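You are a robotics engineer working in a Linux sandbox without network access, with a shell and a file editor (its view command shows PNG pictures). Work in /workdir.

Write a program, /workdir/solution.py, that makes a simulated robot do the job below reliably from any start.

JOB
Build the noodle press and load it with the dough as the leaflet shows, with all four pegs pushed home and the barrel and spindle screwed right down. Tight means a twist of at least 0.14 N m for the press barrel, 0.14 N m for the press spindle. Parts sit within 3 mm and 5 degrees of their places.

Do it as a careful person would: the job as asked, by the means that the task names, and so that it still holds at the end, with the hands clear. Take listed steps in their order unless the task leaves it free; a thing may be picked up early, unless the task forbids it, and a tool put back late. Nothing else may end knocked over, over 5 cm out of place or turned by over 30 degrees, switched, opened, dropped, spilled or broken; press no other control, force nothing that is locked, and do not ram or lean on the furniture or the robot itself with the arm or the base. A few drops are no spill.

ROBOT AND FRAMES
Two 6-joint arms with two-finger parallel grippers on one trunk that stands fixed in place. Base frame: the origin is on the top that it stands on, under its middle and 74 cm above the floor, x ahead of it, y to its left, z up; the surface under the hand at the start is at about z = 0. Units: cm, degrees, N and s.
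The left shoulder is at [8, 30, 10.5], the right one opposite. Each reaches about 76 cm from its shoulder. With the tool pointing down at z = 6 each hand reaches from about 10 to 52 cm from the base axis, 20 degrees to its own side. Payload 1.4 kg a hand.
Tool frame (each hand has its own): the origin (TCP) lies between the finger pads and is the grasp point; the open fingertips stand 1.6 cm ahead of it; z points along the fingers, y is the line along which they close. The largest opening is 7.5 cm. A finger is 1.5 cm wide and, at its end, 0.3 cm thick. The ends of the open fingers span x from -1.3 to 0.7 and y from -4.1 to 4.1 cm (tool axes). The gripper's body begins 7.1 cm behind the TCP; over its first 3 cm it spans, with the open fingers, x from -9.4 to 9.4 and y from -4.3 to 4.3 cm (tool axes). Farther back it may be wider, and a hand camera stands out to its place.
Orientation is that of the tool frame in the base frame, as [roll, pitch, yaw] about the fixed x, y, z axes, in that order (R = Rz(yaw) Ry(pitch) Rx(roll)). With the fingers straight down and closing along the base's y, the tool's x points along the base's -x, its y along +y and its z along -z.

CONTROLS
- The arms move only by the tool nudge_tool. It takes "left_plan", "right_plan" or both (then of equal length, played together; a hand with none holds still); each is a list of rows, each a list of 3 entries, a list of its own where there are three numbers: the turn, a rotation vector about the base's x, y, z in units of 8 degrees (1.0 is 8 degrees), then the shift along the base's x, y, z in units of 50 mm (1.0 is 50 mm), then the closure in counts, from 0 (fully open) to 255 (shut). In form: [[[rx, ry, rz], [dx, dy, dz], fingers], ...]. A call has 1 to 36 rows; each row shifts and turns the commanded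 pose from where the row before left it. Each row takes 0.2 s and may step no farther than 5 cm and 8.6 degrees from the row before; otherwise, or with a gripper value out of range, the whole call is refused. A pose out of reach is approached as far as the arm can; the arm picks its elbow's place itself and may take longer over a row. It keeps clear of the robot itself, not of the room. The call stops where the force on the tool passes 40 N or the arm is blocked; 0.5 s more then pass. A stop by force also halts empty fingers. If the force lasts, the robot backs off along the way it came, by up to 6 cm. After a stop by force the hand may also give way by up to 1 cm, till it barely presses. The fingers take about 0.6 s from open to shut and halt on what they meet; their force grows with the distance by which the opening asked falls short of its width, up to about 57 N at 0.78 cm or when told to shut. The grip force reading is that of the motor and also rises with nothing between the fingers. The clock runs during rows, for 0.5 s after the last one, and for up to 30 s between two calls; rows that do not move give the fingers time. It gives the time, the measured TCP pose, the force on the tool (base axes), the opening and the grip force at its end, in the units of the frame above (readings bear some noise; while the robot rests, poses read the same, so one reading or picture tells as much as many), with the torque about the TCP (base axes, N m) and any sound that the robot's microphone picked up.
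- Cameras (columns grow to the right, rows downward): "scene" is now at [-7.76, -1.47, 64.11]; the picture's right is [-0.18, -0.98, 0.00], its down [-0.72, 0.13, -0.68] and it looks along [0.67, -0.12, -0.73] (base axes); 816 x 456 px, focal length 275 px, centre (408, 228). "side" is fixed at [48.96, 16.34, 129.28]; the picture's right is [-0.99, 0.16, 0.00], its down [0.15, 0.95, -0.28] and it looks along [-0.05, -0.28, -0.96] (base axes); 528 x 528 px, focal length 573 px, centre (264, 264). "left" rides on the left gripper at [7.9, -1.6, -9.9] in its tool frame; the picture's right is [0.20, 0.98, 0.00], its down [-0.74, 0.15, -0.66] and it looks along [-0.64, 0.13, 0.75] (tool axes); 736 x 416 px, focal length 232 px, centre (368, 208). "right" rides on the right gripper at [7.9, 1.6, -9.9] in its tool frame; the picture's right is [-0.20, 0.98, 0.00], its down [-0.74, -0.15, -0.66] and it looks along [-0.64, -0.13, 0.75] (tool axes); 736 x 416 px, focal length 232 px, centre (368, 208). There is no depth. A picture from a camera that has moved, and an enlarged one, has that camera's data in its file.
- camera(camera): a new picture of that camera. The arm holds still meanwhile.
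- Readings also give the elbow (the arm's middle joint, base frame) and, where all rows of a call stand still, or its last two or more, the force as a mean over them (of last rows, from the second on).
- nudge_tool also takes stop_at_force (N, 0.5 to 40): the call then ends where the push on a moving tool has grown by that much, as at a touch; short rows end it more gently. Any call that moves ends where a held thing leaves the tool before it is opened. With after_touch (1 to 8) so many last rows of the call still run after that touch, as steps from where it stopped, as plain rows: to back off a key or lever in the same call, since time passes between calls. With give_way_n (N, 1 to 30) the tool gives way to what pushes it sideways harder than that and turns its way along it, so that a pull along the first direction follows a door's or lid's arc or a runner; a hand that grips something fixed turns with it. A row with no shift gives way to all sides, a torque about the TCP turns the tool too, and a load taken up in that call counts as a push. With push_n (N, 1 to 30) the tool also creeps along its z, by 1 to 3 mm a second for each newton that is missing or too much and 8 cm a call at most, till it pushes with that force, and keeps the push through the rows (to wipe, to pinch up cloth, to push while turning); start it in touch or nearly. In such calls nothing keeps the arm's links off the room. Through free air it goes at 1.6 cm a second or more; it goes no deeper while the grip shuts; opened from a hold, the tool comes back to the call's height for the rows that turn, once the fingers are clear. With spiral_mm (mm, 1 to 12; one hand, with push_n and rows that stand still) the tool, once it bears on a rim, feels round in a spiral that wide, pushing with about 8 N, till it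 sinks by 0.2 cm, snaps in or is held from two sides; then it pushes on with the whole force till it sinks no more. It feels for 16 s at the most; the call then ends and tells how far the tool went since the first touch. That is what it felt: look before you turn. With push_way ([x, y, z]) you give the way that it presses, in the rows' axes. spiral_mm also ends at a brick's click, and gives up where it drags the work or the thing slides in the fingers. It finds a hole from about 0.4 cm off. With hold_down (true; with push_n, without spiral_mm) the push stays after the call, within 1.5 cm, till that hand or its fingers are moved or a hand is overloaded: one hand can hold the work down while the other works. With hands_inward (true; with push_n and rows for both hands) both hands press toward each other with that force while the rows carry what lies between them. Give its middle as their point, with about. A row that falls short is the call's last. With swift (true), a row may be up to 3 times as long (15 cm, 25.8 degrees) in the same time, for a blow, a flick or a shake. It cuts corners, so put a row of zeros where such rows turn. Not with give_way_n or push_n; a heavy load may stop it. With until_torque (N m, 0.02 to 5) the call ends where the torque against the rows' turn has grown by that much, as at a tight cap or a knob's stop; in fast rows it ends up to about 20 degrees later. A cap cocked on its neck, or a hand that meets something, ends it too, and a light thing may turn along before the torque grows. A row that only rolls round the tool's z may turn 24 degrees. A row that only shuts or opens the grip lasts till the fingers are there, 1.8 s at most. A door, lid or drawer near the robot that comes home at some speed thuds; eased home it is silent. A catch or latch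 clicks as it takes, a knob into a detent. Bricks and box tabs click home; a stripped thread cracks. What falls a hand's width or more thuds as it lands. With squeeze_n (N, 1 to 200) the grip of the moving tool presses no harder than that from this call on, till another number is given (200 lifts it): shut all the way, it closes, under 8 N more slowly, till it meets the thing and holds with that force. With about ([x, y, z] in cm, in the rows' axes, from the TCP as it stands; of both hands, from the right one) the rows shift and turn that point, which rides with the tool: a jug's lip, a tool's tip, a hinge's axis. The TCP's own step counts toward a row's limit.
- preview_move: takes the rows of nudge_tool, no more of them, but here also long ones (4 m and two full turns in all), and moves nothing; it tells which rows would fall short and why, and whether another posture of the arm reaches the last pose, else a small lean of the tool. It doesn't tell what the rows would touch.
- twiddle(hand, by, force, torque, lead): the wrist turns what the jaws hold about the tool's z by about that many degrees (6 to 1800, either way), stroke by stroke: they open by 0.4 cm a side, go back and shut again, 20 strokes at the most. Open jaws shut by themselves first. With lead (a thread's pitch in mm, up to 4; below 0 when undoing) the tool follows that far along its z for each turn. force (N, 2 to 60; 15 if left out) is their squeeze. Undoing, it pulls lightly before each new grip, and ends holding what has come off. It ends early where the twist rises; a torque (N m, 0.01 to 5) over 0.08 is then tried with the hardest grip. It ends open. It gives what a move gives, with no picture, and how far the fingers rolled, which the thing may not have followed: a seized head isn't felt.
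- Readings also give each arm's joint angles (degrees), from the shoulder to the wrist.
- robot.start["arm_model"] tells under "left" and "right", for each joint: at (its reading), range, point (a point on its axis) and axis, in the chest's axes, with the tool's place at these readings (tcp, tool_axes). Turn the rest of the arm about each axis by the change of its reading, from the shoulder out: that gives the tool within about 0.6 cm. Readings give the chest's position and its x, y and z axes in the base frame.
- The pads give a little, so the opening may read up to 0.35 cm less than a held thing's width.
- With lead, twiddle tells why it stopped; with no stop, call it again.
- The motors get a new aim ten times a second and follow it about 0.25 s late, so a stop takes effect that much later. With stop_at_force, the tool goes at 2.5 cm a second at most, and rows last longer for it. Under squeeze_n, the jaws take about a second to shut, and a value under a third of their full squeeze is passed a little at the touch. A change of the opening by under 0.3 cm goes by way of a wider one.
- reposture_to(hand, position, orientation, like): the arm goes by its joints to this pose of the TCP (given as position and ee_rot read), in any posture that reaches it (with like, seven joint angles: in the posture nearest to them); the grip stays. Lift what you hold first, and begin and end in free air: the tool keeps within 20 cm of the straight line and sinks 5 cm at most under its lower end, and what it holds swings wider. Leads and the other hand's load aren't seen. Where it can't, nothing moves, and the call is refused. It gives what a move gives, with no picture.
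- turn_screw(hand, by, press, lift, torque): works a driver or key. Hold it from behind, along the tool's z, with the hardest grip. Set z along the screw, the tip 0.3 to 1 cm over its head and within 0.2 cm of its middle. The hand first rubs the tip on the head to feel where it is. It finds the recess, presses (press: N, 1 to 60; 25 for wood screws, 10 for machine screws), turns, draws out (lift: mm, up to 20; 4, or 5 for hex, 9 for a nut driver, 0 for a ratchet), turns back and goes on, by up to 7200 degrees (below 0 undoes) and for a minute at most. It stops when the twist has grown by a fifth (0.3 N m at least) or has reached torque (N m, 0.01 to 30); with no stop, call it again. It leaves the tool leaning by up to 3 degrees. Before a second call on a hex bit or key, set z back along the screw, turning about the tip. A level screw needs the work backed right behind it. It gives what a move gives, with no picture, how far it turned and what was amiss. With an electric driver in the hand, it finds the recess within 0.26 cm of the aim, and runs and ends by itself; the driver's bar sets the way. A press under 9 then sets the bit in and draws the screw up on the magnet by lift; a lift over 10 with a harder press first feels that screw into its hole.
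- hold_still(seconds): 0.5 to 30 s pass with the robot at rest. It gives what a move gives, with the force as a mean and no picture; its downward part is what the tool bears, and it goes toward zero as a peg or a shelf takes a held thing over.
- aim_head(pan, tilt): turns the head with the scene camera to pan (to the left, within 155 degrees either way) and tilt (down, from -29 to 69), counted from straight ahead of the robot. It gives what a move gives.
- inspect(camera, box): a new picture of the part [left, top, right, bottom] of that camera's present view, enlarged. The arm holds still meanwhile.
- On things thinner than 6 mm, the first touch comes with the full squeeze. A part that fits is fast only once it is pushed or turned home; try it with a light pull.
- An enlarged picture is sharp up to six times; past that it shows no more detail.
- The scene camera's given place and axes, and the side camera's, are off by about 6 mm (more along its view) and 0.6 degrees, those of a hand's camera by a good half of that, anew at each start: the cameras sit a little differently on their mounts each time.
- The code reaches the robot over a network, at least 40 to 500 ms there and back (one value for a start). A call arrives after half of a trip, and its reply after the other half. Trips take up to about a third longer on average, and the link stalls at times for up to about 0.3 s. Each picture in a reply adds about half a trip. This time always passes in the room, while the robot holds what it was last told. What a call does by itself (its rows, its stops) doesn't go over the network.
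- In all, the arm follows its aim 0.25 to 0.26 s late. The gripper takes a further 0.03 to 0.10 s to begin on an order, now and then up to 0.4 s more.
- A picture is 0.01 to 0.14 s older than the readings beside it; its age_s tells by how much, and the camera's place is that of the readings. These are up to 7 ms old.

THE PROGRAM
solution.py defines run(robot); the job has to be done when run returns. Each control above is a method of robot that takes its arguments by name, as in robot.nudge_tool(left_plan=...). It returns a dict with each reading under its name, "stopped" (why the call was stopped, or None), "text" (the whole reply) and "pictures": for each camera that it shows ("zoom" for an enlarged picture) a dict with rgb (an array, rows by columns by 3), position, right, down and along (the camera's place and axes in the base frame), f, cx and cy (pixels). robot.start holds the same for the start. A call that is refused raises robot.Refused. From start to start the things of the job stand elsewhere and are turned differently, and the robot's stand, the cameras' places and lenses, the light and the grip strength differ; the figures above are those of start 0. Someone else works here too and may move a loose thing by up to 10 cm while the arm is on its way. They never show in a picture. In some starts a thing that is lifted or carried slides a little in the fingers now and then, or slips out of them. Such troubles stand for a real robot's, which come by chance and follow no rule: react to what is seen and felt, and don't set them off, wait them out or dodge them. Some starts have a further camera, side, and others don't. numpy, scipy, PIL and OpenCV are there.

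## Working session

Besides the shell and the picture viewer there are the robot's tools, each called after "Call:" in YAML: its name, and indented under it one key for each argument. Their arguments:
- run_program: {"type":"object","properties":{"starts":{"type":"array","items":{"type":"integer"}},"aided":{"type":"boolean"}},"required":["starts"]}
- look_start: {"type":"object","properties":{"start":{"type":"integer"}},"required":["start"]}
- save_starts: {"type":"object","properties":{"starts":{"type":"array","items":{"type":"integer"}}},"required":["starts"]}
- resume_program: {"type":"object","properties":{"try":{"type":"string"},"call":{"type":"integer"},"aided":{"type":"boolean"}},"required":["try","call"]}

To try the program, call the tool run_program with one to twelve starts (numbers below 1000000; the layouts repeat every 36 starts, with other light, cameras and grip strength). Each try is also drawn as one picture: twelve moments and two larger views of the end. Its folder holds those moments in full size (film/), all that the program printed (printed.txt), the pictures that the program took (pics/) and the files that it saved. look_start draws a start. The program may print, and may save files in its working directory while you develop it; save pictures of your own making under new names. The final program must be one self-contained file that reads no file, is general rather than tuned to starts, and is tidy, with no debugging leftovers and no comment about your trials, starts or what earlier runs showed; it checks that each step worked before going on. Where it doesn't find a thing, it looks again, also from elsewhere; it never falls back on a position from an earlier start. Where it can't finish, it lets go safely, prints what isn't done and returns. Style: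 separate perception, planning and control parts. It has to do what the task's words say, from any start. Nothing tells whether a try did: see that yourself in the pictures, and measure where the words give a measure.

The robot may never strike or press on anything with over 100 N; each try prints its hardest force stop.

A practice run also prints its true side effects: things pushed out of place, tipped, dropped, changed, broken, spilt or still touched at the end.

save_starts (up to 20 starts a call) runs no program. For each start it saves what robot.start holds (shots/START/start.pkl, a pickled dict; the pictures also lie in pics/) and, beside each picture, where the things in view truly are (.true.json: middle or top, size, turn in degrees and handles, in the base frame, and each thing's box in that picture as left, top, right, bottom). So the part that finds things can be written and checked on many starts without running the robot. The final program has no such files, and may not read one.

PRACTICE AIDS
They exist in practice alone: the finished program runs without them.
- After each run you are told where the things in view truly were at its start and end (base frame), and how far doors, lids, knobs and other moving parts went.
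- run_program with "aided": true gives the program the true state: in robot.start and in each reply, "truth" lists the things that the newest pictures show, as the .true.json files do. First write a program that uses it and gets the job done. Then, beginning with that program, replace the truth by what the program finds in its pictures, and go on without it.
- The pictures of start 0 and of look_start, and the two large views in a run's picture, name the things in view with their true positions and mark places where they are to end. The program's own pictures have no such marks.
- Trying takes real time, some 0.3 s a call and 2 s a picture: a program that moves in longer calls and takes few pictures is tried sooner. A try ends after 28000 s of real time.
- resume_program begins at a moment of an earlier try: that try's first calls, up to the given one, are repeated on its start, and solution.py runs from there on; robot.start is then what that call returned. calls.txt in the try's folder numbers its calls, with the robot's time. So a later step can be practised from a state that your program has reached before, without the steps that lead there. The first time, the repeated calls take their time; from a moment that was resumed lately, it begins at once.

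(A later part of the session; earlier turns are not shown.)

```bash
cd /workdir; ls; wc -l src/*; ls dev; ls runs | tail -20; cat dev/b.sh
```

```text
dev
old
pics
runs
shots
solution.py
src
start0
   155 src/10_geometry.py
   205 src/20_shapes.py
   132 src/22_hand.py
   256 src/25_parts.py
   119 src/28_world.py
   280 src/30_fit.py
   193 src/32_finder.py
    74 src/35_calibration.py
   281 src/40_eyes.py
   212 src/50_room.py
    93 src/52_holds.py
   312 src/54_planner.py
   187 src/60_arm.py
   166 src/70_skills.py
   375 src/80_job.py
  3040 total
armdata.pkl
b.sh
det.py
det2.py
dry.py
e1.py
e2.py
e3.py
e4.py
e_dough.py
f1.py
f2.py
f3.py
f4.py
f5.py
f6.py
f7.py
f8.py
f9.py
harness.py
k.py
kin.py
l.sh
lib.py
m1.py
m2.py
m3.py
maps.py
mk.sh
off.py
pano.py
pfit.py
pv.py
r1.py
r2.py
r3.py
r4.py
r5.py
sheet.py
site.py
sub.py
t1.py
t2.py
t3.py
t4.py
t5.py
t6.py
t7.py
034_start4
035_start4
036_start0
036_start1
036_start10
036_start11
036_start12
036_start2
036_start3
036_start5
036_start6
036_start7
036_start8
036_start9
037_start1
037_start37
037_start44
037_start73
037_start8
037_start80
#!/bin/sh
# builds solution.py from src, the harness and a dev script
cd /workdir; cat src/*.py dev/harness.py "$@" > solution.py; python -c "import ast;ast.parse(open('/workdir/solution.py').read())"
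```

```bash
cd /workdir; cat src/80_job.py
```

```text
# ======================================================================
# Control: building the press
# ======================================================================

class Fitting:
    """A held part on its way into a seat; distances count from the seat, along the entry."""

    def __init__(self, arm, press, seat, hold):
        self.arm, self.press, self.seat, self.part = arm, press, seat, arm.held
        self.place = shift(-seat.offset(seat.drop)) @ inverse(press.T) @ hold.part
        self.back = inverse(hold.tool) @ hold.back
        self.standoff = seat.travel + STANDOFF

    @property
    def entry(self):
        return self.press.T[:3, :3] @ self.seat.entry

    def part_at(self, distance):
        return self.press.T @ shift(self.seat.offset(distance)) @ self.place

    def tool_at(self, distance):
        return self.part_at(distance) @ inverse(self.part.T)

    def distance(self):
        return ((self.arm.tool @ self.part.T)[:3, 3] - self.part_at(0)[:3, 3]) @ self.entry

    def nose(self, distance):
        """The corners of the part's leading end."""
        corners = self.part.shape.vertices()
        depth = corners @ self.place[:3, :3].T @ self.seat.entry
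        return apply(self.part_at(distance), corners[depth < depth.min() + 2.9])

    def focus(self):
        """Points round the spot where part and press meet."""
        return np.r_[self.nose(self.standoff), self.nose(self.standoff - 3)]


class Screwing:
    """A threaded part on the press and the hand that turns it; headings count in the base's frame."""

    def __init__(self, world, seat, turning):
        self.world, self.seat, self.arm, self.grip = world, seat, turning.arm, turning.grip
        self.first, self.last = turning.heading, turning.heading - turning.span
        self.middle = turning.heading - turning.span / 2
        self.opening = opening_for(self.grip.width, 0.6)

    @property
    def place(self):
        return self.world.seated[self.seat]

    def height(self):
        return self.place[2, 3] - self.seat.pose[2, 3]

    def tool_at(self, heading):
        return self.world.one(BASE).T @ shift(self.place[:3, 3]) @ rot_z(heading) @ self.grip.pose

    def heading(self):
        fingers = (inverse(self.world.one(BASE).T) @ self.arm.tool)[:3, 2]
        return self.middle + wrap(azimuth(fingers) - self.middle)

    def arc_to(self, heading):
        return self.tool_at(np.linspace(self.heading(), heading, 12)[1:])

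    def start(self):
        """The heading at which the next stroke begins, and how wide the part is between the fingers there."""
        if self.seat.kind is not SPINDLE:
            return self.first, self.grip.width
        bar = yaw_of(self.place)
        knob = self.first - max(0.0, (self.first - bar + 12) % 180 - 24)
        ends = self.first - max(0.0, (self.first - bar + 96) % 180 - 6)
        return max((knob, 3.0), (ends, self.grip.width))

    def note_turn(self, degrees):
        sunk = min(PITCH * degrees / 360, max(self.height(), 0))
        self.world.set_seat(self.seat, shift(-sunk * UP) @ self.place @ rot_z(-degrees))


class Builder(Hands):
    """The skills that put the parts together."""
    SNUG, TIGHT = 0.18, 0.2      # N m: where a stroke stops, and what counts as tight for all the reading's error
    PEG_HOME = 3.25              # a peg's head and its post together are no wider than this

    @property
    def press(self):
        return self.world.one(BASE)

    def carry_base(self, move):
        """Carries the base level and just over the table, since its ring gives little to hold."""
        arm, base, way = move.arm, move.part, move.put
        start = base.T
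        self.pick(arm, base, move.take)
        tools = way @ inverse(start) @ move.take.part @ inverse(base.T)
        arm.trace(shift(HOVER * UP) @ tools, 0.25)
        arm.slide(shift(0.6 * UP) @ tools[-1], 0.15)
        arm.slide(shift(-0.1 * UP) @ tools[-1], 0.1, False)
        self.release(arm, shift(BACK_OFF * UP) @ tools[-1], FINGER_GAP)
        base.T = way[-1]
        self.world.things.append(base)
        if not self.eyes.look(arm, base):
            raise Mishap('the base is not where it was set down', base)

    def place_base(self):
        """Brings the base to the site, where both arms reach round it."""
        for _ in range(12):
            way = self.planner.way_for_base()
            move, turn = distance_between(way[0], way[-1])
            arrived = move < 1.5 and turn < 6
            obstacles = self.planner.in_the_way(way[:1] if arrived else way)
            if obstacles:
                self.make(self.planner.move_off_site(obstacles[0]))
            elif arrived:
                self.planner.site, self.planner.reserved = self.press.T, self.press.T[None]
                return
            else:
                self.carry_base(self.planner.move_along(way))
        raise Mishap('the base does not get to its site')

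    def take_for(self, seat):
        """Takes a part so that it can go into this seat; gives the arm that holds it."""
        for _ in range(4):
            move = self.planner.move_to_seat(seat)
            self.make(move)
            if move.arm.held:
                return move.arm
        raise Mishap('the %s was not got into the hand' % seat.name)

    def line_up(self, fitting):
        """Looks and corrects till the part waits right before its seat; fails if it has slid in the fingers."""
        arm, seat, grip = fitting.arm, fitting.seat, fitting.arm.grip
        for again in range(4):
            before = self.press.centre
            if not (self.eyes.look_from_head(arm, fitting.focus()) if arm.grip.blind
                    else self.eyes.look(arm, self.press, fitting.focus())):
                raise Mishap('the %s and its place are not both in sight' % seat.name)
            if again and length(self.press.centre - before) > 0.7:
                raise Mishap('the press shifts as the %s comes near' % seat.name)
            if arm.grip is not grip:
                return False
            if arm.off(fitting.tool_at(fitting.distance())) < 0.35:
                break
            arm.settle(fitting.tool_at(fitting.standoff), 0.25)
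        arm.settle(fitting.tool_at(seat.travel + 0.45), 0.11, 4)
        return True

    def wiggle(self, fitting, distance):
        """Circles and rocks the part a little while it is pushed toward a distance."""
        across, nose = unit(np.cross(fitting.entry, self.press.T[:3, 1])), fitting.nose(distance)
        rock = min(3.0, 40 / length(np.ptp(nose, axis=0)))
        tools = []
        for angle in range(0, 721, 30):
            swell = np.sin(angle / 4 * RAD)
            aside, axis = apply(turned_about((0, 0, 0), fitting.entry, np.array([angle, -angle])), [across])[:, 0]
            tools.append(shift(0.6 * swell * aside) @ turned_about(nose.mean(0), axis, rock * min(2 * swell, 1)))
        fitting.arm.trace(np.array(tools) @ fitting.tool_at(distance), 0.15, False)

    def push_in(self, fitting):
        """Brings the part from the standoff to where it is let go; tells whether it got there."""
        arm, seat = fitting.arm, fitting.seat
        step, beyond = {PEG: (0.5, 0.0), DOUGH: (3.0, 0.0)}.get(seat.kind, (3.0, 0.3))
        stops = [*np.arange(seat.travel - 1, seat.drop + 0.2 * step, -step), seat.drop - beyond]
        for stop in stops:
            arm.slide(fitting.tool_at(stop), 0.12 if stop in (stops[0], stops[-1]) else 0.25, False)
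            if fitting.distance() > max(stop + 0.35, seat.drop + seat.slack):
                self.wiggle(fitting, max(stop - 0.3, fitting.distance() - 1.0))
                arm.slide(fitting.tool_at(stop), 0.12, False)
            if fitting.distance() > max(stop, seat.drop) + 0.35:
                return fitting.distance() < seat.drop + seat.slack
        return True

    def insert(self, arm, seat):
        """Brings the held part into its seat, and keeps hold of it."""
        grip = fitting = None
        for _ in range(4):
            if arm.grip is not grip:
                grip = arm.grip
                hold, = self.planner.at_seat(arm, seat, [grip])
                if np.isinf(hold.cost):
                    raise Mishap('the %s cannot be fitted as it is held' % seat.name)
                fitting = Fitting(arm, self.press, seat, hold)
                self.travel(arm, arm.model.solve(fitting.tool_at(fitting.standoff)))
            if self.line_up(fitting):
                if self.push_in(fitting):
                    return fitting
                arm.slide(fitting.tool_at(fitting.standoff), 0.25)
        raise Mishap('the %s does not go in' % seat.name)

    def let_go(self, fitting):
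        arm, seat = fitting.arm, fitting.seat
        tool = fitting.tool_at(max(fitting.distance(), seat.drop))
        arm.slide(tool, 0.15, False)
        self.release(arm, tool @ fitting.back, 0.5)

    def start_thread(self, fitting):
        """Gives a threaded part its first turn, as far as the arm can go in this grip."""
        arm, tool = fitting.arm, fitting.tool_at(fitting.distance() - 0.2)
        tools = turned_about(fitting.part_at(0)[:3, 3], UP, -np.arange(0, 61, 5.0)) @ tool
        room = Room(arm.model, self.planner.bodies(arm), [(fitting.part.shape, fitting.part_at(fitting.seat.drop))])
        count = np.isfinite(np.cumsum(room.cost(tools[1:], opening_for(arm.grip.width, 0.5)))).sum()
        if count > 2:
            arm.trace(tools[:count - 1], 0.5, False)
            fitting.place = fitting.place @ rot_z(-5.0 * (count - 2))

    def push_home(self, seat):
        """Pinches a peg's head and its post together, so that no force is left over to shift the press."""
        arm, hold = self.planner.pinch_for(seat)
        tool, back = (inverse(self.press.T) @ T for T in (hold.tool, hold.back))
        self.travel(arm, arm.model.solve(hold.back), OPEN)
        focus = apply(hold.part @ shift(np.outer((-2.5, 0), (1, 0, 0))), PEG.skin).reshape(-1, 3)
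        if not self.eyes.look(arm, self.press, focus):
            raise Mishap('the %s is not in sight' % seat.name)
        tool, back = self.press.T @ tool, self.press.T @ back
        inward = -self.press.T[:3, :3] @ seat.entry
        arm.settle(moved(tool, 0.5 * step_between(tool, back)), 0.2, 2)
        arm.settle(tool, 0.15, 2)
        arm.slide(shift(0.6 * inward) @ tool, 0.15, False)
        arm.shut(25)
        arm.shut(45)
        width = arm.opening
        arm.open(OPEN)
        arm.slide(tool, 0.3)
        arm.slide(back)
        if not self.PEG_HOME - 0.6 < width < self.PEG_HOME:
            raise Mishap('the %s is not home' % seat.name)
        self.world.set_seat(seat, seat.pose)

    def follow_thread(self, arm, seat):
        """Looks how far a threaded part has turned and sunk."""
        doubts = [spread((1, 1, 0.01), (0.15, 0.15, 0.2)), spread((2, 2, 0.01), (0.3, 0.3, 0.5))]
        T = self.eyes.look_at_seat(arm, seat, self.world.seated[seat], doubts)
        if T is None:
            raise Mishap('the %s is not seen on its thread' % seat.name)
        self.world.set_seat(seat, level(T))

    def stroke(self, screwing, squeeze):
        """Turns the part till the hand's range ends or the part resists; gives the twist that it then bears."""
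        arm, start = screwing.arm, screwing.heading()
        arm.shut(squeeze)
        try:
            arm.trace(screwing.arc_to(screwing.last), 0.8 if screwing.height() > 0.2 else 0.5, False,
                      until_torque=self.SNUG)
        except Mishap as stop:
            if 'torque' not in str(stop):
                raise
            arm.trace(screwing.arc_to(screwing.heading() - 5), 0.2, False)
        twist, turn = arm.torque[2], start - screwing.heading()
        arm.open(screwing.opening)
        screwing.note_turn(turn)
        return twist - arm.torque[2]

    def screw_down(self, seat):
        """Turns a part stroke by stroke till it is right down and tight."""
        screwing = Screwing(self.world, seat, self.planner.turning_for(seat))
        arm, firmness, tight = screwing.arm, 1.0, 0
        self.travel(arm, arm.model.solve(screwing.tool_at(screwing.middle) @ shift(0, 0, -BACK_OFF)), screwing.opening)
        self.follow_thread(arm, seat)
        arm.slide(screwing.tool_at(screwing.middle))
        try:
            for count in range(45):
                arm.trace(screwing.arc_to(screwing.start()[0]), 0.9)
                if seat.kind is SPINDLE or count % 3 == 0 or tight:
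                    self.follow_thread(arm, seat)
                heading, width = screwing.start()
                if abs(heading - screwing.heading()) > 4:
                    arm.trace(screwing.arc_to(heading), 0.9)
                if arm.off(screwing.tool_at(heading)) > 0.3:
                    arm.settle(screwing.tool_at(heading), 0.25, 2)
                twist = self.stroke(screwing, firmness * 80 / width)
                tight = tight + 1 if twist > self.TIGHT else 0
                if tight == 2:
                    break
                if not tight and twist > 0.1 and screwing.height() < 0.15:
                    firmness = min(1.25 * firmness, 2.0)
        finally:
            arm.open(screwing.opening)
            arm.trace(screwing.arc_to(screwing.middle), 0.9)
            arm.slide(arm.tool @ shift(0, 0, -BACK_OFF))
        self.follow_thread(arm, seat)
        if tight < 2 or screwing.height() > 0.25:
            raise Mishap('the %s is not right down and tight' % seat.name)

    def check_seat(self, arm, seat, place):
        """Looks at a seat. A part that sits right there counts as fitted, one that sits wrong as loose."""
        if seat.kind is DOUGH:
            self.park(arm)
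            found = place if self.eyes.dough_in_barrel() else None
        else:
            doubts = [spread(2, 0.2), spread(5, 0.6), spread(8, 1.0)]
            if seat.kind is POST:
                doubts = [spread((0.7, 0.7, 0.5), (0.1, 0.1, rise)) for rise in (0.2, 0.8)]
            found = self.eyes.look_at_seat(arm, seat, place, doubts)
        self.world.set_seat(seat, None)
        if found is not None and seat.holds(found):
            along = seat.distance(found) * (seat.kind is PEG or seat.kind in TURNING_GRIPS)
            turn = yaw_of(found) * (seat.kind is SPINDLE)
            self.world.set_seat(seat, shift(along * seat.entry) @ seat.pose @ rot_z(turn))
        elif found is not None:
            self.world.things.append(Thing(seat.kind, self.press.T @ found))

    def visit_seat(self, seat):
        """Checks a seat with an empty hand."""
        arm, hold = self.planner.view_of(seat)
        if seat.kind is not DOUGH:
            self.travel(arm, arm.model.solve(hold.back), opening_for(hold.grip.width))
        expected = shift(seat.offset(seat.drop * (seat.kind is not DOUGH))) @ seat.pose
        self.check_seat(arm, seat, self.world.seated.get(seat, expected))

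    def fit_part(self, seat):
        arm = self.take_for(seat)
        fitting = self.insert(arm, seat)
        if seat.kind in TURNING_GRIPS:
            self.start_thread(fitting)
        distance = {PEG: fitting.distance(), DOUGH: 0.0}.get(seat.kind, seat.drop)
        place = shift(distance * seat.entry) @ fitting.place
        self.let_go(fitting)
        self.world.set_seat(seat, place)
        self.check_seat(arm, seat, place)
        if seat not in self.world.seated:
            raise Mishap('the %s does not sit right' % seat.name)

    def do_step(self, seat):
        if seat not in self.world.seated:
            self.fit_part(seat)
        if seat.kind is PEG:
            self.push_home(seat)
        if seat.kind in TURNING_GRIPS:
            self.screw_down(seat)


class Job(Builder):
    """The leaflet's steps in their order."""
    TRIES = 7

    def insist(self, step, seat=None):
        """Does a step; after a mishap it takes stock and tries again."""
        self.planner.shunned, trouble = [], None
        for _ in range(self.TRIES):
            try:
                if trouble:
                    self.take_stock(seat, getattr(trouble, 'suspect', None))
                return step(seat) if seat else step()
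            except (Mishap, Stuck) as error:
                trouble = error
                self.note(error)
        raise Stuck(str(trouble))

    def take_stock(self, seat, suspect):
        """Gets both hands empty and out of the way, and looks where everything is."""
        self.clear_hands()
        if suspect in self.world.things:
            self.world.things.remove(suspect)
        spots = self.eyes.review_table()
        if not self.press:
            self.search(*spots)
        if seat and self.press and (seat in self.world.seated or seat.kind in self.world.missing()):
            self.visit_seat(seat)
            if self.world.missing():
                self.clear_hands()
                spots = self.eyes.review_table()
        self.search(*spots)
        if not self.press:
            raise Mishap('the base is not found')

    def note(self, error):
        pass

    def get_ready(self):
        self.fold_arms()
        self.robot.aim_head(pan=0, tilt=55)
        spots, blind = self.eyes.map_table(self.eyes.survey())
        for arm in self.arms:
            self.calibrate(arm)
        self.search(spots, blind)
        self.planner.choose_site()
```

```bash
cd /workdir; cat dev/harness.py; cat dev/r1.py
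```

```text
# ---- dev harness ----
import pickle as _pk, time as _tm, os as _os, traceback as _tb, builtins as _bi
np.set_printoptions(precision=2,suppress=True,linewidth=220)
cv2.setNumThreads(1)
_LOG=open('log.txt','w'); _T0=_tm.time(); _ST=dict(calls=0,time=0,last=None,pic=0)
def log(*a): _LOG.write('#%d t%.0f '%(_ST['calls'],_ST['time'])+' '.join(('%.2f'%x if isinstance(x,(float,np.floating)) else str(x)) for x in a)+'\n'); _LOG.flush()
def ps(T): return '(%.2f %.2f %.2f y%.1f t%.1f)'%(*T[:3,3],yaw_of(T),tilt_of(T))
def dv(A,B): s=step_between(A,B); return '[%.2f %.2f %.2f | %.1f %.1f %.1f]'%(*s[3:],*(s[:3]/RAD))
class Rob:
    def __init__(s,r): s.r=r; s.start=r.start; s.Refused=r.Refused; _ST['last']=r.start; _ST['time']=r.start['time']
    def __getattr__(s,n):
        def f(**k):
            out=getattr(s.r,n)(**k); _ST['calls']+=1
            if 'time' in out: _ST['time']=out['time']
            if 'left_position' in out: _ST['last']=out
            if out.get('truth'): _ST['truth']=out['truth']
            if out.get('stopped'): log('STOPPED',out['stopped'])
            snd=[l for l in out.get('text','').split('\n') if 'sound' in l.lower() or 'hear' in l.lower()]
            snd+=[l for l in out.get('text','').split('\n') if l and not l.startswith(('left_','right_','time','chest','head','left joints allow','right joints allow','{'))]
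            snd=[l for l in snd if not (out.get('stopped') and l.startswith(out['stopped'][:20]))]
            if snd and n=='nudge_tool': log('TEXT',snd)
            return out
        return f
def wrapm(cls,name,after=None,before=None):
    f=getattr(cls,name)
    def g(self,*a,**k):
        if before: before(self,*a,**k)
        t=_tm.process_time(); r=f(self,*a,**k)
        if after: after(self,r,_tm.process_time()-t,*a,**k)
        return r
    setattr(cls,name,g)
def _fl(self,r,dt,postures,pace=1.0,free=True,**k):
    L=_ST['last']; log('   mv',self.side[0],'free' if free else 'CONT',ps(self.tool),'miss',dv(self.model.tool(self.aim),self.tool),'F',L[self.side+'_wrist_force'],'M',L[self.side+'_wrist_torque'],'op %.2f'%self.opening,k or '')
wrapm(Arm,'follow',_fl)
wrapm(Arm,'shut',lambda s,r,dt,*a: log('   shut',s.side,a,s.opening,_ST['last'][s.side+'_finger_force']))
_FITS=[]; _fit0=fit
def fit(sights,*a,**k):
    r=_fit0(sights,*a,**k); _FITS.extend(sights); del _FITS[:-300]; return r
def overlay(name,views):
    ims=[]
    for v in views:
        im=v.rgb.copy(); last={}
        for s in _FITS:
            if s.view.rgb is v.rgb and hasattr(s,'points'): last[(id(s.shape),)+tuple(np.round(s.pose.T[:2,3]/3))]=s
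        for s in last.values():
            if len(s.points):
                for p,w in zip(s.view.project(apply(s.pose.T,s.points)),s.support): cv2.circle(im,(int(p[0]*16),int(p[1]*16)),8,(0,255,0) if w>.5 else (255,0,255),-1,cv2.LINE_AA,4)
        ims.append(im)
    cv2.imwrite(name+'.jpg',np.concatenate(ims,1)[...,::-1],[cv2.IMWRITE_JPEG_QUALITY,92])
def _lb(self,arm,thing=None,*a,**k): _ST['b']=(arm.tool,thing.T if thing else None,arm.held.T if arm.held else None); _ST['q']=[]
def _la(self,r,dt,arm,thing=None,*a,**k):
    b=_ST['b']; n='k%04d'%_ST['calls']
    log('  LOOK',n,arm.side,r,'q',' '.join(_ST['q']),'tool',dv(b[0],arm.tool),(thing.kind.name+dv(b[1],thing.T)) if thing else '',('held '+dv(b[2],arm.held.T)) if arm.held and b[2] is not None else '','cpu %.1f'%dt)
    overlay(n,self.views)
wrapm(Eyes,'look',_la,_lb)
wrapm(Eyes,'look_from_head',lambda s,r,dt,arm,f:(_ST['q'].append('HEAD %s'%[round(x.quality(),2) for x in _FITS[-2:]]),_la(s,r,dt,arm)),lambda s,arm,f:_lb(s,arm))
for _n in ('measure_held','place_camera','measure'):
    wrapm(Eyes,_n,(lambda n: lambda s,r,dt,*a,**k: _ST.setdefault('q',[]).append('%s=%.2f'%(n[-4:],r[0] if isinstance(r,tuple) else r)))(_n))
wrapm(Eyes,'calibrate_fingers',lambda s,r,dt,arm: log('  fingers',arm.side,r,dv(ArmModel(arm.side).mount,arm.model.mount)))
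wrapm(Finder,'find',lambda s,r,dt,*a,**k: log('  FOUND',[(t.kind.name,ps(t.T)) for t in r] if len(r)<6 else len(r),'cpu %.1f'%dt))
def _mv(s,m,dt,*a): log(' PLAN',m.arm.side,m.part.kind.name,ps(m.part.T),'cost %.1f'%m.cost,'grip',[g.pose is m.take.grip.pose for g in m.part.kind.grips+m.part.kind.spare].index(True),'tool tilt %.0f head %.0f'%(180-tilt_of(m.take.tool),azimuth(-m.take.tool[:3,0]+m.take.tool[:3,2])),'put',ps(m.put) if m.put is not None else None,'cpu %.1f'%dt)
wrapm(Planner,'next_move',_mv); wrapm(Planner,'move_off_site',_mv)
wrapm(Planner,'choose_site',lambda s,r,dt: log(' SITE',ps(s.site),'cpu %.1f'%dt))
wrapm(Room,'route',lambda s,r,dt,*a,**k: log('   route',len(r),'cpu %.1f'%dt) if len(r)>2 else None)
_KINDS={k.name:k for k in list(KIT)+[FRAME_TRAY,FITTINGS_TRAY]}
def dump(job,name):
    th=lambda t:(t.kind.name,t.T)
    d=dict(things=[th(t) for t in job.world.things],site=job.planner.site,scene=job.eyes.scene.T if job.eyes.scene else None,calls=_ST['calls'],seated=[(s.name,T) for s,T in job.world.seated.items()],
      arms=[dict({k:v for k,v in vars(a).items() if isinstance(v,(np.ndarray,int,float,bool))},model={k:v for k,v in vars(a.model).items() if k!='linkage'},held=th(a.held) if a.held else None,grip=tuple(a.grip) if a.grip else None) for a in job.arms])
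    _pk.dump({n:(v.rgb.shape,v.f,v.centre) for n,v in job.eyes.lenses.items()},open('lenses.pkl','wb'))
    _pk.dump(d,open('st_%s.pkl'%name,'wb')); log('STATE',name,'real %.0f'%(_tm.time()-_T0))
def load(job,path):
    d=_pk.load(open(path,'rb')); mk=lambda t:Thing(_KINDS[t[0]],t[1])
    job.world.things[:]=[mk(t) for t in d['things']]; job.planner.site=d['site']; job.eyes.scene=Estimate(d['scene']); _ST['calls']=d['calls']
    for n,T in d['seated']: job.world.set_seat([s for s in LEAFLET_ORDER if s.name==n][0],T)
    S0=_pk.load(open(_os.path.dirname(path)+'/lenses.pkl','rb')) if _os.path.exists(_os.path.dirname(path)+'/lenses.pkl') else {}
    for n,(sh,f,c) in S0.items(): job.eyes.lenses[n]=View(dict(rgb=np.zeros(sh,np.uint8),f=f,cx=c[0]+.5,cy=c[1]+.5),job.eyes.scene)
    for a,x in zip(job.arms,d['arms']):
        vars(a.model).update(x.pop('model')); h=x.pop('held'); g=x.pop('grip'); vars(a).update(x); a.held=mk(h) if h else None; a.grip=Grip(*g) if g else None; pass
def resume(job):
    "finds the saved state whose arm postures are those of robot.start"
    import glob
    if job.robot.start['time']<1: return None
    start=_os.getcwd().split('_start')[-1].split('_')[0]; best=[]
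    for f in glob.glob('/workdir/runs/*_start%s*/st_*.pkl'%start):
        d=_pk.load(open(f,'rb')); best.append((round(sum(np.abs(a.q-x['q']).max() for a,x in zip(job.arms,d['arms'])),1),f))
    e,f=min(best); load(job,f); log('RESUMED',f,e); return f.split('st_')[-1][:-4]
wrapm(Job,'note',lambda s,r,dt,e: log('MISHAP',type(e).__name__,e,' < '.join(f.name for f in _tb.extract_tb(e.__traceback__)[::-1] if f.name!='g')))
wrapm(Finder,'review',lambda s,r,dt: log('  REVIEW missing',[k.name for k in s.world.missing()],'cpu %.1f'%dt) or cv2.imwrite('v%04d.jpg'%_ST['calls'],s.view.rgb[...,::-1]))
wrapm(Arm,'shake_loose',lambda s,r,dt: log('   mv shake',dv(s.model.tool(s.aim),s.tool),'off %.2f'%s.off(s.model.tool(s.aim))))
def _se(s,r,dt,arm,seat,*a): n='k%04d'%_ST['calls']; log('  CHECK',n,seat.name,'q',' '.join(_ST['q'][-3:]),dv(s.world.seated[seat],r[1]),ps(r[1])); overlay(n,s.views)
wrapm(Eyes,'look_at_seat',_se)
wrapm(Builder,'stroke',lambda s,r,dt,sc,sq: log('STROKE',sc.seat.name,'sq',sq,'h',sc.height(),'head',sc.heading()-sc.last,'twist',r,ps(s.press.T)))
wrapm(Builder,'push_in',lambda s,r,dt,f: log(' PUSHED',f.seat.name,r,'dist',f.distance()))
wrapm(Builder,'wiggle',lambda s,r,dt,f,d: log(' WIGGLE',f.seat.name,d,'dist',f.distance()))
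wrapm(Planner,'move_along',lambda s,m,dt,way: log(' PLAN base',m.arm.side,'cost',m.cost,len(m.put),'of',len(way),'tilt %.0f'%(180-tilt_of(m.take.tool)),ps(way[0]),ps(way[-1]),'cpu %.1f'%dt))
LAST=14; Job.TRIES=4; HEADSHOTS=True
def headshot(job,name):
    if not HEADSHOTS: return
    for a in job.arms:
        if not job.is_parked(a): job.park(a)
    w=job.eyes.lenses['scene']; px=w.project(apply(job.press.T,[(x,y,z) for x in (-13,13) for y in (-6,6) for z in (0,29)]))
    p=job.eyes.enlarged('scene',w,px.min(0)-8,px.max(0)+8); p={k:p[k] for k in ('rgb','f','cx','cy')}
    _pk.dump(p,open('head_%s.pkl'%name,'wb'))
def run(robot):
    job=Job(Rob(robot))
    try:
        at=resume(job)
        if not at:
            job.get_ready(); dump(job,'ready'); at='ready'
        if at=='ready':
            job.insist(job.place_base); headshot(job,'base'); dump(job,'base')
        job.planner.reserved=job.planner.site[None]
        for k,seat in enumerate(LEAFLET_ORDER[:LAST]):
            if seat not in job.world.seated:
                job.insist(job.fit_part,seat)
                if seat.kind is not PEG or k==4: headshot(job,'s%02d'%k)
                dump(job,'s%02d'%k); at='s%02d'%k
            if at=='s%02d'%k:
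                if seat.kind is PEG: job.insist(job.push_home,seat); dump(job,'t%02d'%k)
                if seat.kind in TURNING_GRIPS: job.insist(job.screw_down,seat); dump(job,'t%02d'%k)
        headshot(job,'end'); log('DONE'); print('DONE')
    except Exception: log(_tb.format_exc()); print(_tb.format_exc()[-100:])
```

```bash
cd /workdir; cat src/25_parts.py src/28_world.py
```

```text
# ======================================================================
# Models: the parts of the press, where they go, and what else is on the table
# ======================================================================

# With a blind grip the hand camera can't see the part go into its seat.
Grip = namedtuple('Grip', 'pose width cost blind', defaults=[False])


def hand_at(point, heading, tilt, pad=(0.1, 0.9)):
    """The tool, leaning toward heading by tilt and closing level, with this spot (x, z) of its pads at point."""
    return shift(point) @ rot_z(heading) @ rot_y(180 - tilt) @ shift(-pad[0], 0, -pad[1])


def tips_at(x, floor, heading, tilt):
    """Like hand_at, above the point (x, 0), with the fingertips reaching down to floor."""
    T = hand_at((x, 0, 0), heading, tilt)
    lowest = apply(T, [(x, 0, z) for x, z, _ in (FINGER_FRONT[0], FINGER_BACK[0])])[:, 2].min()
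    return shift(0, 0, floor - lowest) @ T


class Kind:
    """A sort of thing. period is its symmetry about z in degrees, 0 if it is round.

    It is gripped with the force squeeze, under which a soft thing gets narrower by up to give.
    The spare grips only serve to move it from an awkward place or to stand it up."""

    def __init__(self, name, shape, colour, period, grips=(), spare=(), lying=(), weight=0.0, squeeze=200.0, give=0.0):
        self.name, self.shape, self.colour, self.period = name, shape, colour, period
        self.weight, self.squeeze, self.give = weight, squeeze, give
        self.grips, self.spare = list(grips), list(spare)
        self.turns = rot_z(np.arange(0, 360, period or 15))
        self.rests = [ORIGIN] + [self.laid(turn) for turn in lying]
        self.skin = shape.skin(max(0.9, np.ptp(shape.vertices(), axis=0).max() / 14))
        self.core = shape.core(30)
        self.bulk = length(np.ptp(shape.vertices(), axis=0))

    def laid(self, turn):
        """The thing turned so, with its lowest point on a surface and its middle over the origin."""
        middle = apply(turn, self.shape.middle())
        return shift(-middle[0], -middle[1], -apply(turn, self.shape.vertices())[:, 2].min()) @ turn


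POST_X = 8.0
BASE_TOP, TENON = 2.7, 2.0
BED_Z, BEAM_Z, POST_TOP = 8.8, 21.4, 26.0
BED_TOP, BEAM_TOP = BED_Z + 1.7, BEAM_Z + 2.0
COLLAR_TOP = BED_Z + 2.57
DIE_Z = COLLAR_TOP - 0.54
DOUGH_Z = DIE_Z + 1.5
PLUNGER_Z = DOUGH_Z + 2.8
BARREL_TOP = BED_TOP + 6.2


def board(half_width, height, slot):
    shape = Shape(0.5).loft([(0, 11.5, half_width), (height, 11.5, half_width)])
    for side in (-1, 1):
        shape.loop(rectangle(0.86, slot, height, side * POST_X), 1.6)
    shape.spacing = 0.3
    return shape


def make_base():
    shape = board(5.5, BASE_TOP, 1.56).lathe([(3.5, BASE_TOP, 0.2), (3.5, 3.2, 0.25)])
    grips = [Grip(tips_at(0, BASE_TOP + 0.05, heading, tilt), 7.0, (tilt / 25) ** 2)
             for heading in range(0, 360, 15) for tilt in (0, 10, 20, 30, 40)]
    return Kind('base', shape, 'red wood', 180, grips, weight=6.7)


def make_post():
    shape = Shape(0.4).loft([(0, 0.5, 1.2), (0.4, 0.8, 1.5), (TENON, 0.8, 1.5), (TENON, 0.8, 2.79), (8.1, 0.8, 2.79),
                             (8.1, 0.8, 1.8), (20.2, 0.8, 1.8), (20.7, 0.8, 1.5), (20.7, 0.8, 1.2), (24.8, 0.8, 1.2),
                             (25.3, 0.5, 0.9)])
    for x, z in itertools.product((-0.8, 0.8), (9.86, 22.68)):
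        shape.loop([(x, -0.54, z), (x, 0.54, z), (x, 0.54, z + 1.1), (x, -0.54, z + 1.1)], 1.6)
    grips = [Grip(hand_at((0, y, z), 90, tilt, (0, 0.2)), 1.6, abs(tilt - 62) / 30)
             for y, z, tilt in ((-1.8, 7.0, 60), (-1.8, 6.3, 60), (-1.7, 6.8, 65), (-1.5, 6.6, 70))]
    spare = [Grip(hand_at((0, 0, z), 90, tilt, (0, -0.3)), 1.6, 1.0)
             for z, tilt in ((16, 50), (12.5, 62), (12.5, 75), (12.5, 90), (16, 90))]
    spare += [Grip(hand_at((0, 0, 12.5), 0, tilt, (0.2, 1.1)), 3.6, 1.5 + abs(tilt - 75) / 60)
              for tilt in (55, 70, 90, 110)]
    return Kind('post', shape, 'pale wood', 180, grips, spare, [rot_y(90)], weight=1.0)


def make_bowl():
    shape = Shape(0.35).lathe([(2.95, 0, 1), (4.73, 2.24, 0.15), (5.0, 4.4, 1.6)])
    wall = shift(4.8, 0, 3.6) @ rot_y(7) @ shift(0, 0, -3.6)
    grips = [Grip(wall @ tips_at(0, 2.8, heading, tilt), 0.3, abs(tilt) / 40)
             for heading in (-90, 90) for tilt in (0, 15, 30, 42)]
    return Kind('bowl', shape, 'steel', 0, grips, weight=0.8, squeeze=30)


def make_bed():
    shape = board(2.8, 1.7, 1.88).lathe([(1.95, 1.7, 0.8), (1.95, 2.57, 1.5)])
    shape.ring(1.6, 2.57, 1.5)
    grips = [Grip(tips_at(0, 1.78, heading, tilt), 3.9, abs(heading - 90) / 90)
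             for heading in range(0, 180, 15) for tilt in (0, 20, 35, 41, 47)]
    return Kind('bed', shape, 'red wood', 180, grips, weight=2.2)


def make_beam():
    shape = board(2.1, 2.0, 1.27)
    shape.ring(1.4, 2.0, 1.5)
    shape.ring(0.75, 2.0, 1.5)
    grips = [Grip(tips_at(x, 0.35, 0, tilt), 4.2, abs(x) / 3, True)
             for x in (0, -2.5) for tilt in (-15, 0, 20, 35, 41, 46)]
    grips += [Grip(tips_at(0, 0.7, 0, 50), 4.2, 0.5, True)]
    return Kind('beam', shape, 'red wood', 180, grips, [], [rot_x(90)], weight=1.9)


def make_peg():
    shape = Shape(0.2).loft([(0.03, 0.77, 0.77), (1.77, 0.77, 0.77)], shift(-1.6, 0, 0), 0.25)
    shape.loft([(-0.83, 0.46, 0.47), (1.7, 0.46, 0.47), (2.4, 0.26, 0.26)], shift(0, 0, 0.46) @ rot_y(90), 0.25)
    grips = [Grip(tips_at(-1.7, 0.3, 0, tilt), 1.55, 0) for tilt in (-15, 0, 20, 35, 43, 47)]
    grips += [Grip(tips_at(-1.6, 0.3, 180, tilt), 1.55, 0.3) for tilt in (-15, 0, 20, 35)]
    grips += [Grip(tips_at(-1.6, 1.02, heading, tilt), 1.55, 0.6) for heading in (-90, 90) for tilt in (32, 40, 47)]
    spare = [Grip(tips_at(-1.6, 0.3, heading, -28), 1.55, 0.2) for heading in (0, 180)]
    spare += [Grip(tips_at(-1.6, 1.02, heading, tilt), 1.55, 0.6) for heading in (-90, 90) for tilt in (-20, 0, 16)]
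    spare += [Grip(tips_at(x, 0.2, heading, tilt), 0.93, 0.7)
              for x in (0.4, 1.3) for heading in (0, 180) for tilt in (-20, 0, 20)]
    return Kind('peg', shape, 'dark wood', 360, grips, spare, [rot_x(90), rot_x(-90), rot_x(180)], weight=0.1)


# The open hand round a peg's head and its post, above the shaft; the hand shuts to push the peg home.
PINCHES = [Grip(tips_at(-1.4, 1.25, heading, tilt), 5.7, abs(tilt - 75) / 40)
           for heading in (-90, 90) for tilt in (45, 55, 65, 75, 86)]


def make_die():
    shape = Shape(0.2).lathe([(1.38, 0, 0.4), (1.57, 0.2, 0.4), (1.57, 0.54, 0), (1.95, 0.54, 1), (1.95, 1.35, 0.4),
                              (1.8, 1.5, 0.6)])
    grips = [Grip(tips_at(0, 0.65, 0, tilt), 3.9, abs(tilt - 15) / 40) for tilt in (0, 15, 30, 42)]
    return Kind('die', shape, 'brass', 0, grips, [], [rot_y(180)], weight=1.0, squeeze=30)


def make_barrel():
    shape = Shape(0.25).lathe([(2.4, 0, 1), (2.4, 6.2, 1)])
    shape.ring(2.15, 6.2, 1.5)
    grips = [Grip(tips_at(0, 3.4, 0, tilt), 4.8, abs(tilt - 35) / 40) for tilt in (0, 20, 35, 45, 55)]
    return Kind('barrel', shape, 'brass', 0, grips, [], [rot_y(90), rot_y(180)], weight=2.4, squeeze=30)


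def make_dough():
    shape = Shape(0.2).lathe([(1.49, 0, 0.3), (1.8, 0.3, 0.6), (1.8, 2.5, 0.6), (1.49, 2.8, 0.6)])
    grips = [Grip(tips_at(0, 1.3, 0, tilt), 3.6, abs(tilt - 25) / 40) for tilt in (0, 20, 32, 45)]
    return Kind('dough', shape, 'white', 0, grips, [], [rot_y(90)], weight=0.3, squeeze=1, give=0.5)


def make_plunger():
    shape = Shape(0.2).lathe([(1.72, 0, 0.3), (1.9, 0.18, 0.6), (1.9, 1.4, 1), (1.0, 1.4, 0.4), (1.0, 4.6, 0.4),
                              (0.8, 4.8, 0.4)])
    grips = [Grip(tips_at(0, 2.6, 0, tilt), 2.0, abs(tilt - 25) / 40) for tilt in (0, 20, 32, 45, 55)]
    return Kind('plunger', shape, 'pale wood', 0, grips, [], [rot_y(105), rot_y(180)], weight=0.2, squeeze=25)


SPINDLE_BAR = Shape(0.12).lathe([(0.4, 1.45, 0.4), (0.4, 3.0, 1)], shift(0, 0, 6.6) @ rot_y(90))
SPINDLE_BAR = SPINDLE_BAR.joined(SPINDLE_BAR, rot_z(180))


def make_spindle():
    shape = Shape(0.25).lathe([(0.65, 0, 1), (0.65, 5.5, 0), (1.5, 5.5, 1), (1.5, 7.5, 0.5), (1.3, 7.7, 0.6)])
    shape = shape.joined(SPINDLE_BAR, ORIGIN)
    grips = [Grip(tips_at(0, 5.6, heading, tilt), 3.0, abs(heading) / 40)
             for heading in (-20, 0, 20) for tilt in (0, 20, 38, 46, 54)]
    grips += [Grip(hand_at((0, 0, 6.6), 90, tilt, (-0.1, 0.6)), 6.0, 2) for tilt in (40, 48, 56, 64, 72)]
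    return Kind('spindle', shape, 'brass', 180, grips, [], [rot_x(90), rot_x(81)], weight=2.0)


TRAY_FLOOR, TRAY_RIM = 0.5, 1.3
RACK = shift([(-4.5, 11, 0.6), (4.5, 11, 0.6)])      # where the posts stand in the frame tray's block


def make_tray(name):
    """A tray with its block; the leaflet stands behind the one for the fittings."""
    shape = Shape(1.0)
    for side in (-1, 1):
        shape.block((12.3 * side, -16.7, 0), (12.72 * side, 16.7, TRAY_RIM - 0.1))
        shape.block((-12.7, 16.3 * side, 0), (12.7, 16.72 * side, TRAY_RIM - 0.1))
        for x, y, z in ((12.88, 16.87, TRAY_RIM), (12.75, 16.78, 0.05)):
            shape.line((x * side, -15, z), (x * side, 15, z), 1.5)
            shape.line((-11, y * side, z), (11, y * side, z), 1.5)
    shape.spacing = 0.6
    if name == 'frame tray':
        shape.loft([(TRAY_FLOOR, 8, 3), (2.6, 8, 3)], shift(0, 11, 0), 0.5)
    else:
        shape.loft([(TRAY_FLOOR, 2.2, 2.2), (3.1, 2.2, 2.2)], shift(7.5, 11, 0), 0.5)
    kind = Kind(name, shape, 'tray wood', 360)
    kind.core = np.array([(x, y, TRAY_FLOOR) for x in np.linspace(-11, 11, 6) for y in np.linspace(-15, 15, 7)])
    return kind


BASE, POST, BOWL, BED, BEAM, PEG = make_base(), make_post(), make_bowl(), make_bed(), make_beam(), make_peg()
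DIE, BARREL, DOUGH, PLUNGER, SPINDLE = make_die(), make_barrel(), make_dough(), make_plunger(), make_spindle()
FRAME_TRAY, FITTINGS_TRAY = make_tray('frame tray'), make_tray('fittings tray')
KIT = {BASE: 1, BED: 1, BEAM: 1, POST: 2, BOWL: 1, BARREL: 1, DIE: 1, SPINDLE: 1, DOUGH: 1, PLUNGER: 1, PEG: 4}


TURNING_GRIPS = {BARREL: [Grip(tips_at(0, 3.6, 0, tilt), 4.8, tilt / 100) for tilt in (10, 20, 30, 40, 50)],
                 SPINDLE: [Grip(hand_at((0, 0, 6.6), 0, tilt, (-0.35, 0.25)), 6.0, tilt / 100)
                           for tilt in (42, 48, 55, 62)]}
PITCH = 0.25


class Seat:
    """A part's place in the base's frame.

    The part comes from the direction entry, meets the press when it is travel cm away,
    and stays in the hand till it is drop cm away; it may stop short of that by slack."""

    def __init__(self, name, kind, pose, entry, travel, drop, slack=0.35):
        self.name, self.kind, self.pose = name, kind, pose
        self.entry, self.travel, self.drop, self.slack = entry, travel, drop, slack

    def offset(self, distance):
        """The shift from the seat of a part that is so far away; a peg comes down onto the board that it slides on."""
        rise = 0.05 + 0.55 * max(distance - self.travel - 0.3, 0) if self.kind is PEG else 0
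        return distance * self.entry + rise * UP

    def distance(self, T):
        return (T[:3, 3] - self.pose[:3, 3]) @ self.entry

    def holds(self, T):
        """Whether a part at T sits as it should when it is let go."""
        aside = length(T[:3, 3] - self.pose[:3, 3] - self.distance(T) * self.entry)
        if self.kind is PEG:
            return self.distance(T) < 2.6 and aside < 0.55 and distance_between(T, self.pose)[1] < 14
        if self.kind in TURNING_GRIPS:
            return self.distance(T) < self.drop + 0.4 and aside < 0.6 and tilt_of(T) < 6
        return self.distance(T) < 0.25 and aside < 0.45 and tilt_of(T) < 4.5


def seat_from_above(name, kind, x, z, meets, drop=0.0):
    return Seat(name, kind, shift(x, 0, z), UP, meets - z, drop)


def peg_seat(name, side, z):
    pose = shift(side * POST_X, 0, z) @ rot_z(90 + 90 * side)
    return Seat(name, PEG, pose, np.array([side, 0.0, 0.0]), 3.2, 1.2, 1.25)


LEAFLET_ORDER = [
    seat_from_above('first post', POST, -POST_X, BASE_TOP - TENON, BASE_TOP),
    seat_from_above('second post', POST, POST_X, BASE_TOP - TENON, BASE_TOP),
    seat_from_above('bowl', BOWL, 0, BASE_TOP, BASE_TOP + 0.5),
    seat_from_above('bed', BED, 0, BED_Z, POST_TOP),
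    peg_seat('first lower peg', -1, BED_TOP),
    peg_seat('second lower peg', 1, BED_TOP),
    seat_from_above('die', DIE, 0, DIE_Z, COLLAR_TOP),
    seat_from_above('barrel', BARREL, 0, BED_TOP, DOUGH_Z, 0.55),
    seat_from_above('dough', DOUGH, 0, DOUGH_Z, BARREL_TOP, BARREL_TOP - DOUGH_Z - 0.95),
    seat_from_above('plunger', PLUNGER, 0, PLUNGER_Z, BARREL_TOP),
    seat_from_above('beam', BEAM, 0, BEAM_Z, POST_TOP),
    peg_seat('first upper peg', -1, BEAM_TOP),
    peg_seat('second upper peg', 1, BEAM_TOP),
    seat_from_above('spindle', SPINDLE, 0, PLUNGER_Z + 5.2, BEAM_TOP, 0.9)]


class Estimate:
    """A pose with the covariance of its error; without one it counts as known."""

    def __init__(self, T, cov=None):
        self.T = T.copy()
        self.cov = cov


class Thing(Estimate):
    """A thing on the table. The base's shape grows as parts are added to it."""

    def __init__(self, kind, T):
        super().__init__(T)
        self.kind, self.shape = kind, kind.shape

    @property
    def centre(self):
        return apply(self.T, self.kind.shape.middle())

    def bottom(self):
        return apply(self.T, self.shape.vertices())[:, 2].min()

    def upright(self):
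        return tilt_of(self.T) < 20


def make_feet():
    shape = Shape()
    for y in (-30, 30):
        shape.block((2.3, y - 10.1, 0), (9.7, y + 10.1, 0.3))
        shape.lathe([(3.9, 0, 0), (3.9, 5, 0), (5.2, 7, 0), (5.2, 14, 0)], shift(6, y, 0))
    return shape


ARM_FEET = make_feet()
WALL = Shape().block((70, -150, -5), (90, 150, 100))
CAMERA_POLE = Shape().lathe([(6.2, 0, 0), (6.2, 10, 0), (4.0, 14, 0)])
CAMERA_POLE.lathe([(3.3, 0, 0), (3.3, 65, 0)], shift(0.5, 0, 10) @ rot_y(-11))
FIXTURES = ARM_FEET.joined(WALL, ORIGIN).joined(CAMERA_POLE, ORIGIN)
# The room that the leaning leaflet takes, in the frame of the fittings tray.
LEAFLET = Shape().solid([(x, y, z) for x in (-24, 24) for y, z in ((18.3, 0), (31, 30), (45, 0), (45, 30))])


def racked(post, tray):
    """A post's pose, set right into the tray's block if it stands there."""
    for place in (tray @ RACK[:, None] @ POST.turns).reshape(-1, 4, 4):
        if np.all(np.less(distance_between(post, place), (2, 20))):
            return place
    return post


class World:
    """What is known to be on the table; a part in a hand isn't among it."""

    def __init__(self):
        self.things = []
        self.seated = {}      # for each seat that is taken, its part's pose in the base's frame

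    def all(self, *kinds):
        return [thing for thing in self.things if thing.kind in kinds]

    def one(self, kind):
        return next(iter(self.all(kind)), None)

    def is_press(self, thing):
        return thing.kind is BASE and bool(self.seated)

    def set_seat(self, seat, T):
        """Makes a part one with the base, at this pose in its frame; None takes it off again."""
        self.seated[seat] = T
        self.seated = {seat: T for seat, T in self.seated.items() if T is not None}
        self.one(BASE).shape = self.press_shape()

    def press_shape(self, without=()):
        shape = BASE.shape
        for seat, T in self.seated.items():
            if seat not in without:
                shape = shape.joined(seat.kind.shape, T)
        return shape

    def new_thing(self, kind, T):
        thing = Thing(kind, T)
        if kind is BASE:
            thing.shape = self.press_shape()
        return thing

    def missing(self):
        """How many parts of each kind are neither on the table nor in the press."""
        known = [thing.kind for thing in self.things] + [seat.kind for seat in self.seated]
        return {kind: count - known.count(kind) for kind, count in KIT.items() if count > known.count(kind)}

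    def trays(self):
        return self.all(FRAME_TRAY, FITTINGS_TRAY)

    def rack_posts(self):
        for tray, post in itertools.product(self.all(FRAME_TRAY), self.all(POST)):
            post.T = racked(post.T, tray.T)

    def ledges(self):
        """The boards of the press that a part may fall on: the pose of each top face, and half its width."""
        boards = [(BASE_TOP, 5.5)] + [{BED: (BED_TOP, 2.8), BEAM: (BEAM_TOP, 2.1)}[seat.kind]
                                      for seat in self.seated if seat.kind in (BED, BEAM)]
        return [(base.T @ shift(0, 0, z), half) for base in filter(self.is_press, self.things) for z, half in boards]

    def floor_at(self, points):
        """The height of the surface under points."""
        floor = np.zeros(np.shape(points)[:-1])
        for tray in self.trays():
            local = np.abs(apply(inverse(tray.T), points))
            floor = np.where((local[..., 0] < 12.8) & (local[..., 1] < 16.8), TRAY_FLOOR, floor)
        return floor

    def bodies(self, without=()):
        """Shape and pose of all that stands in an arm's way, without some things or the parts in some seats."""
        bodies = [(self.press_shape(without) if thing.kind is BASE else thing.shape, thing.T)
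                  for thing in self.things if thing not in without]
        return bodies + [(LEAFLET, tray.T) for tray in self.all(FITTINGS_TRAY)] + [(FIXTURES, ORIGIN)]
```

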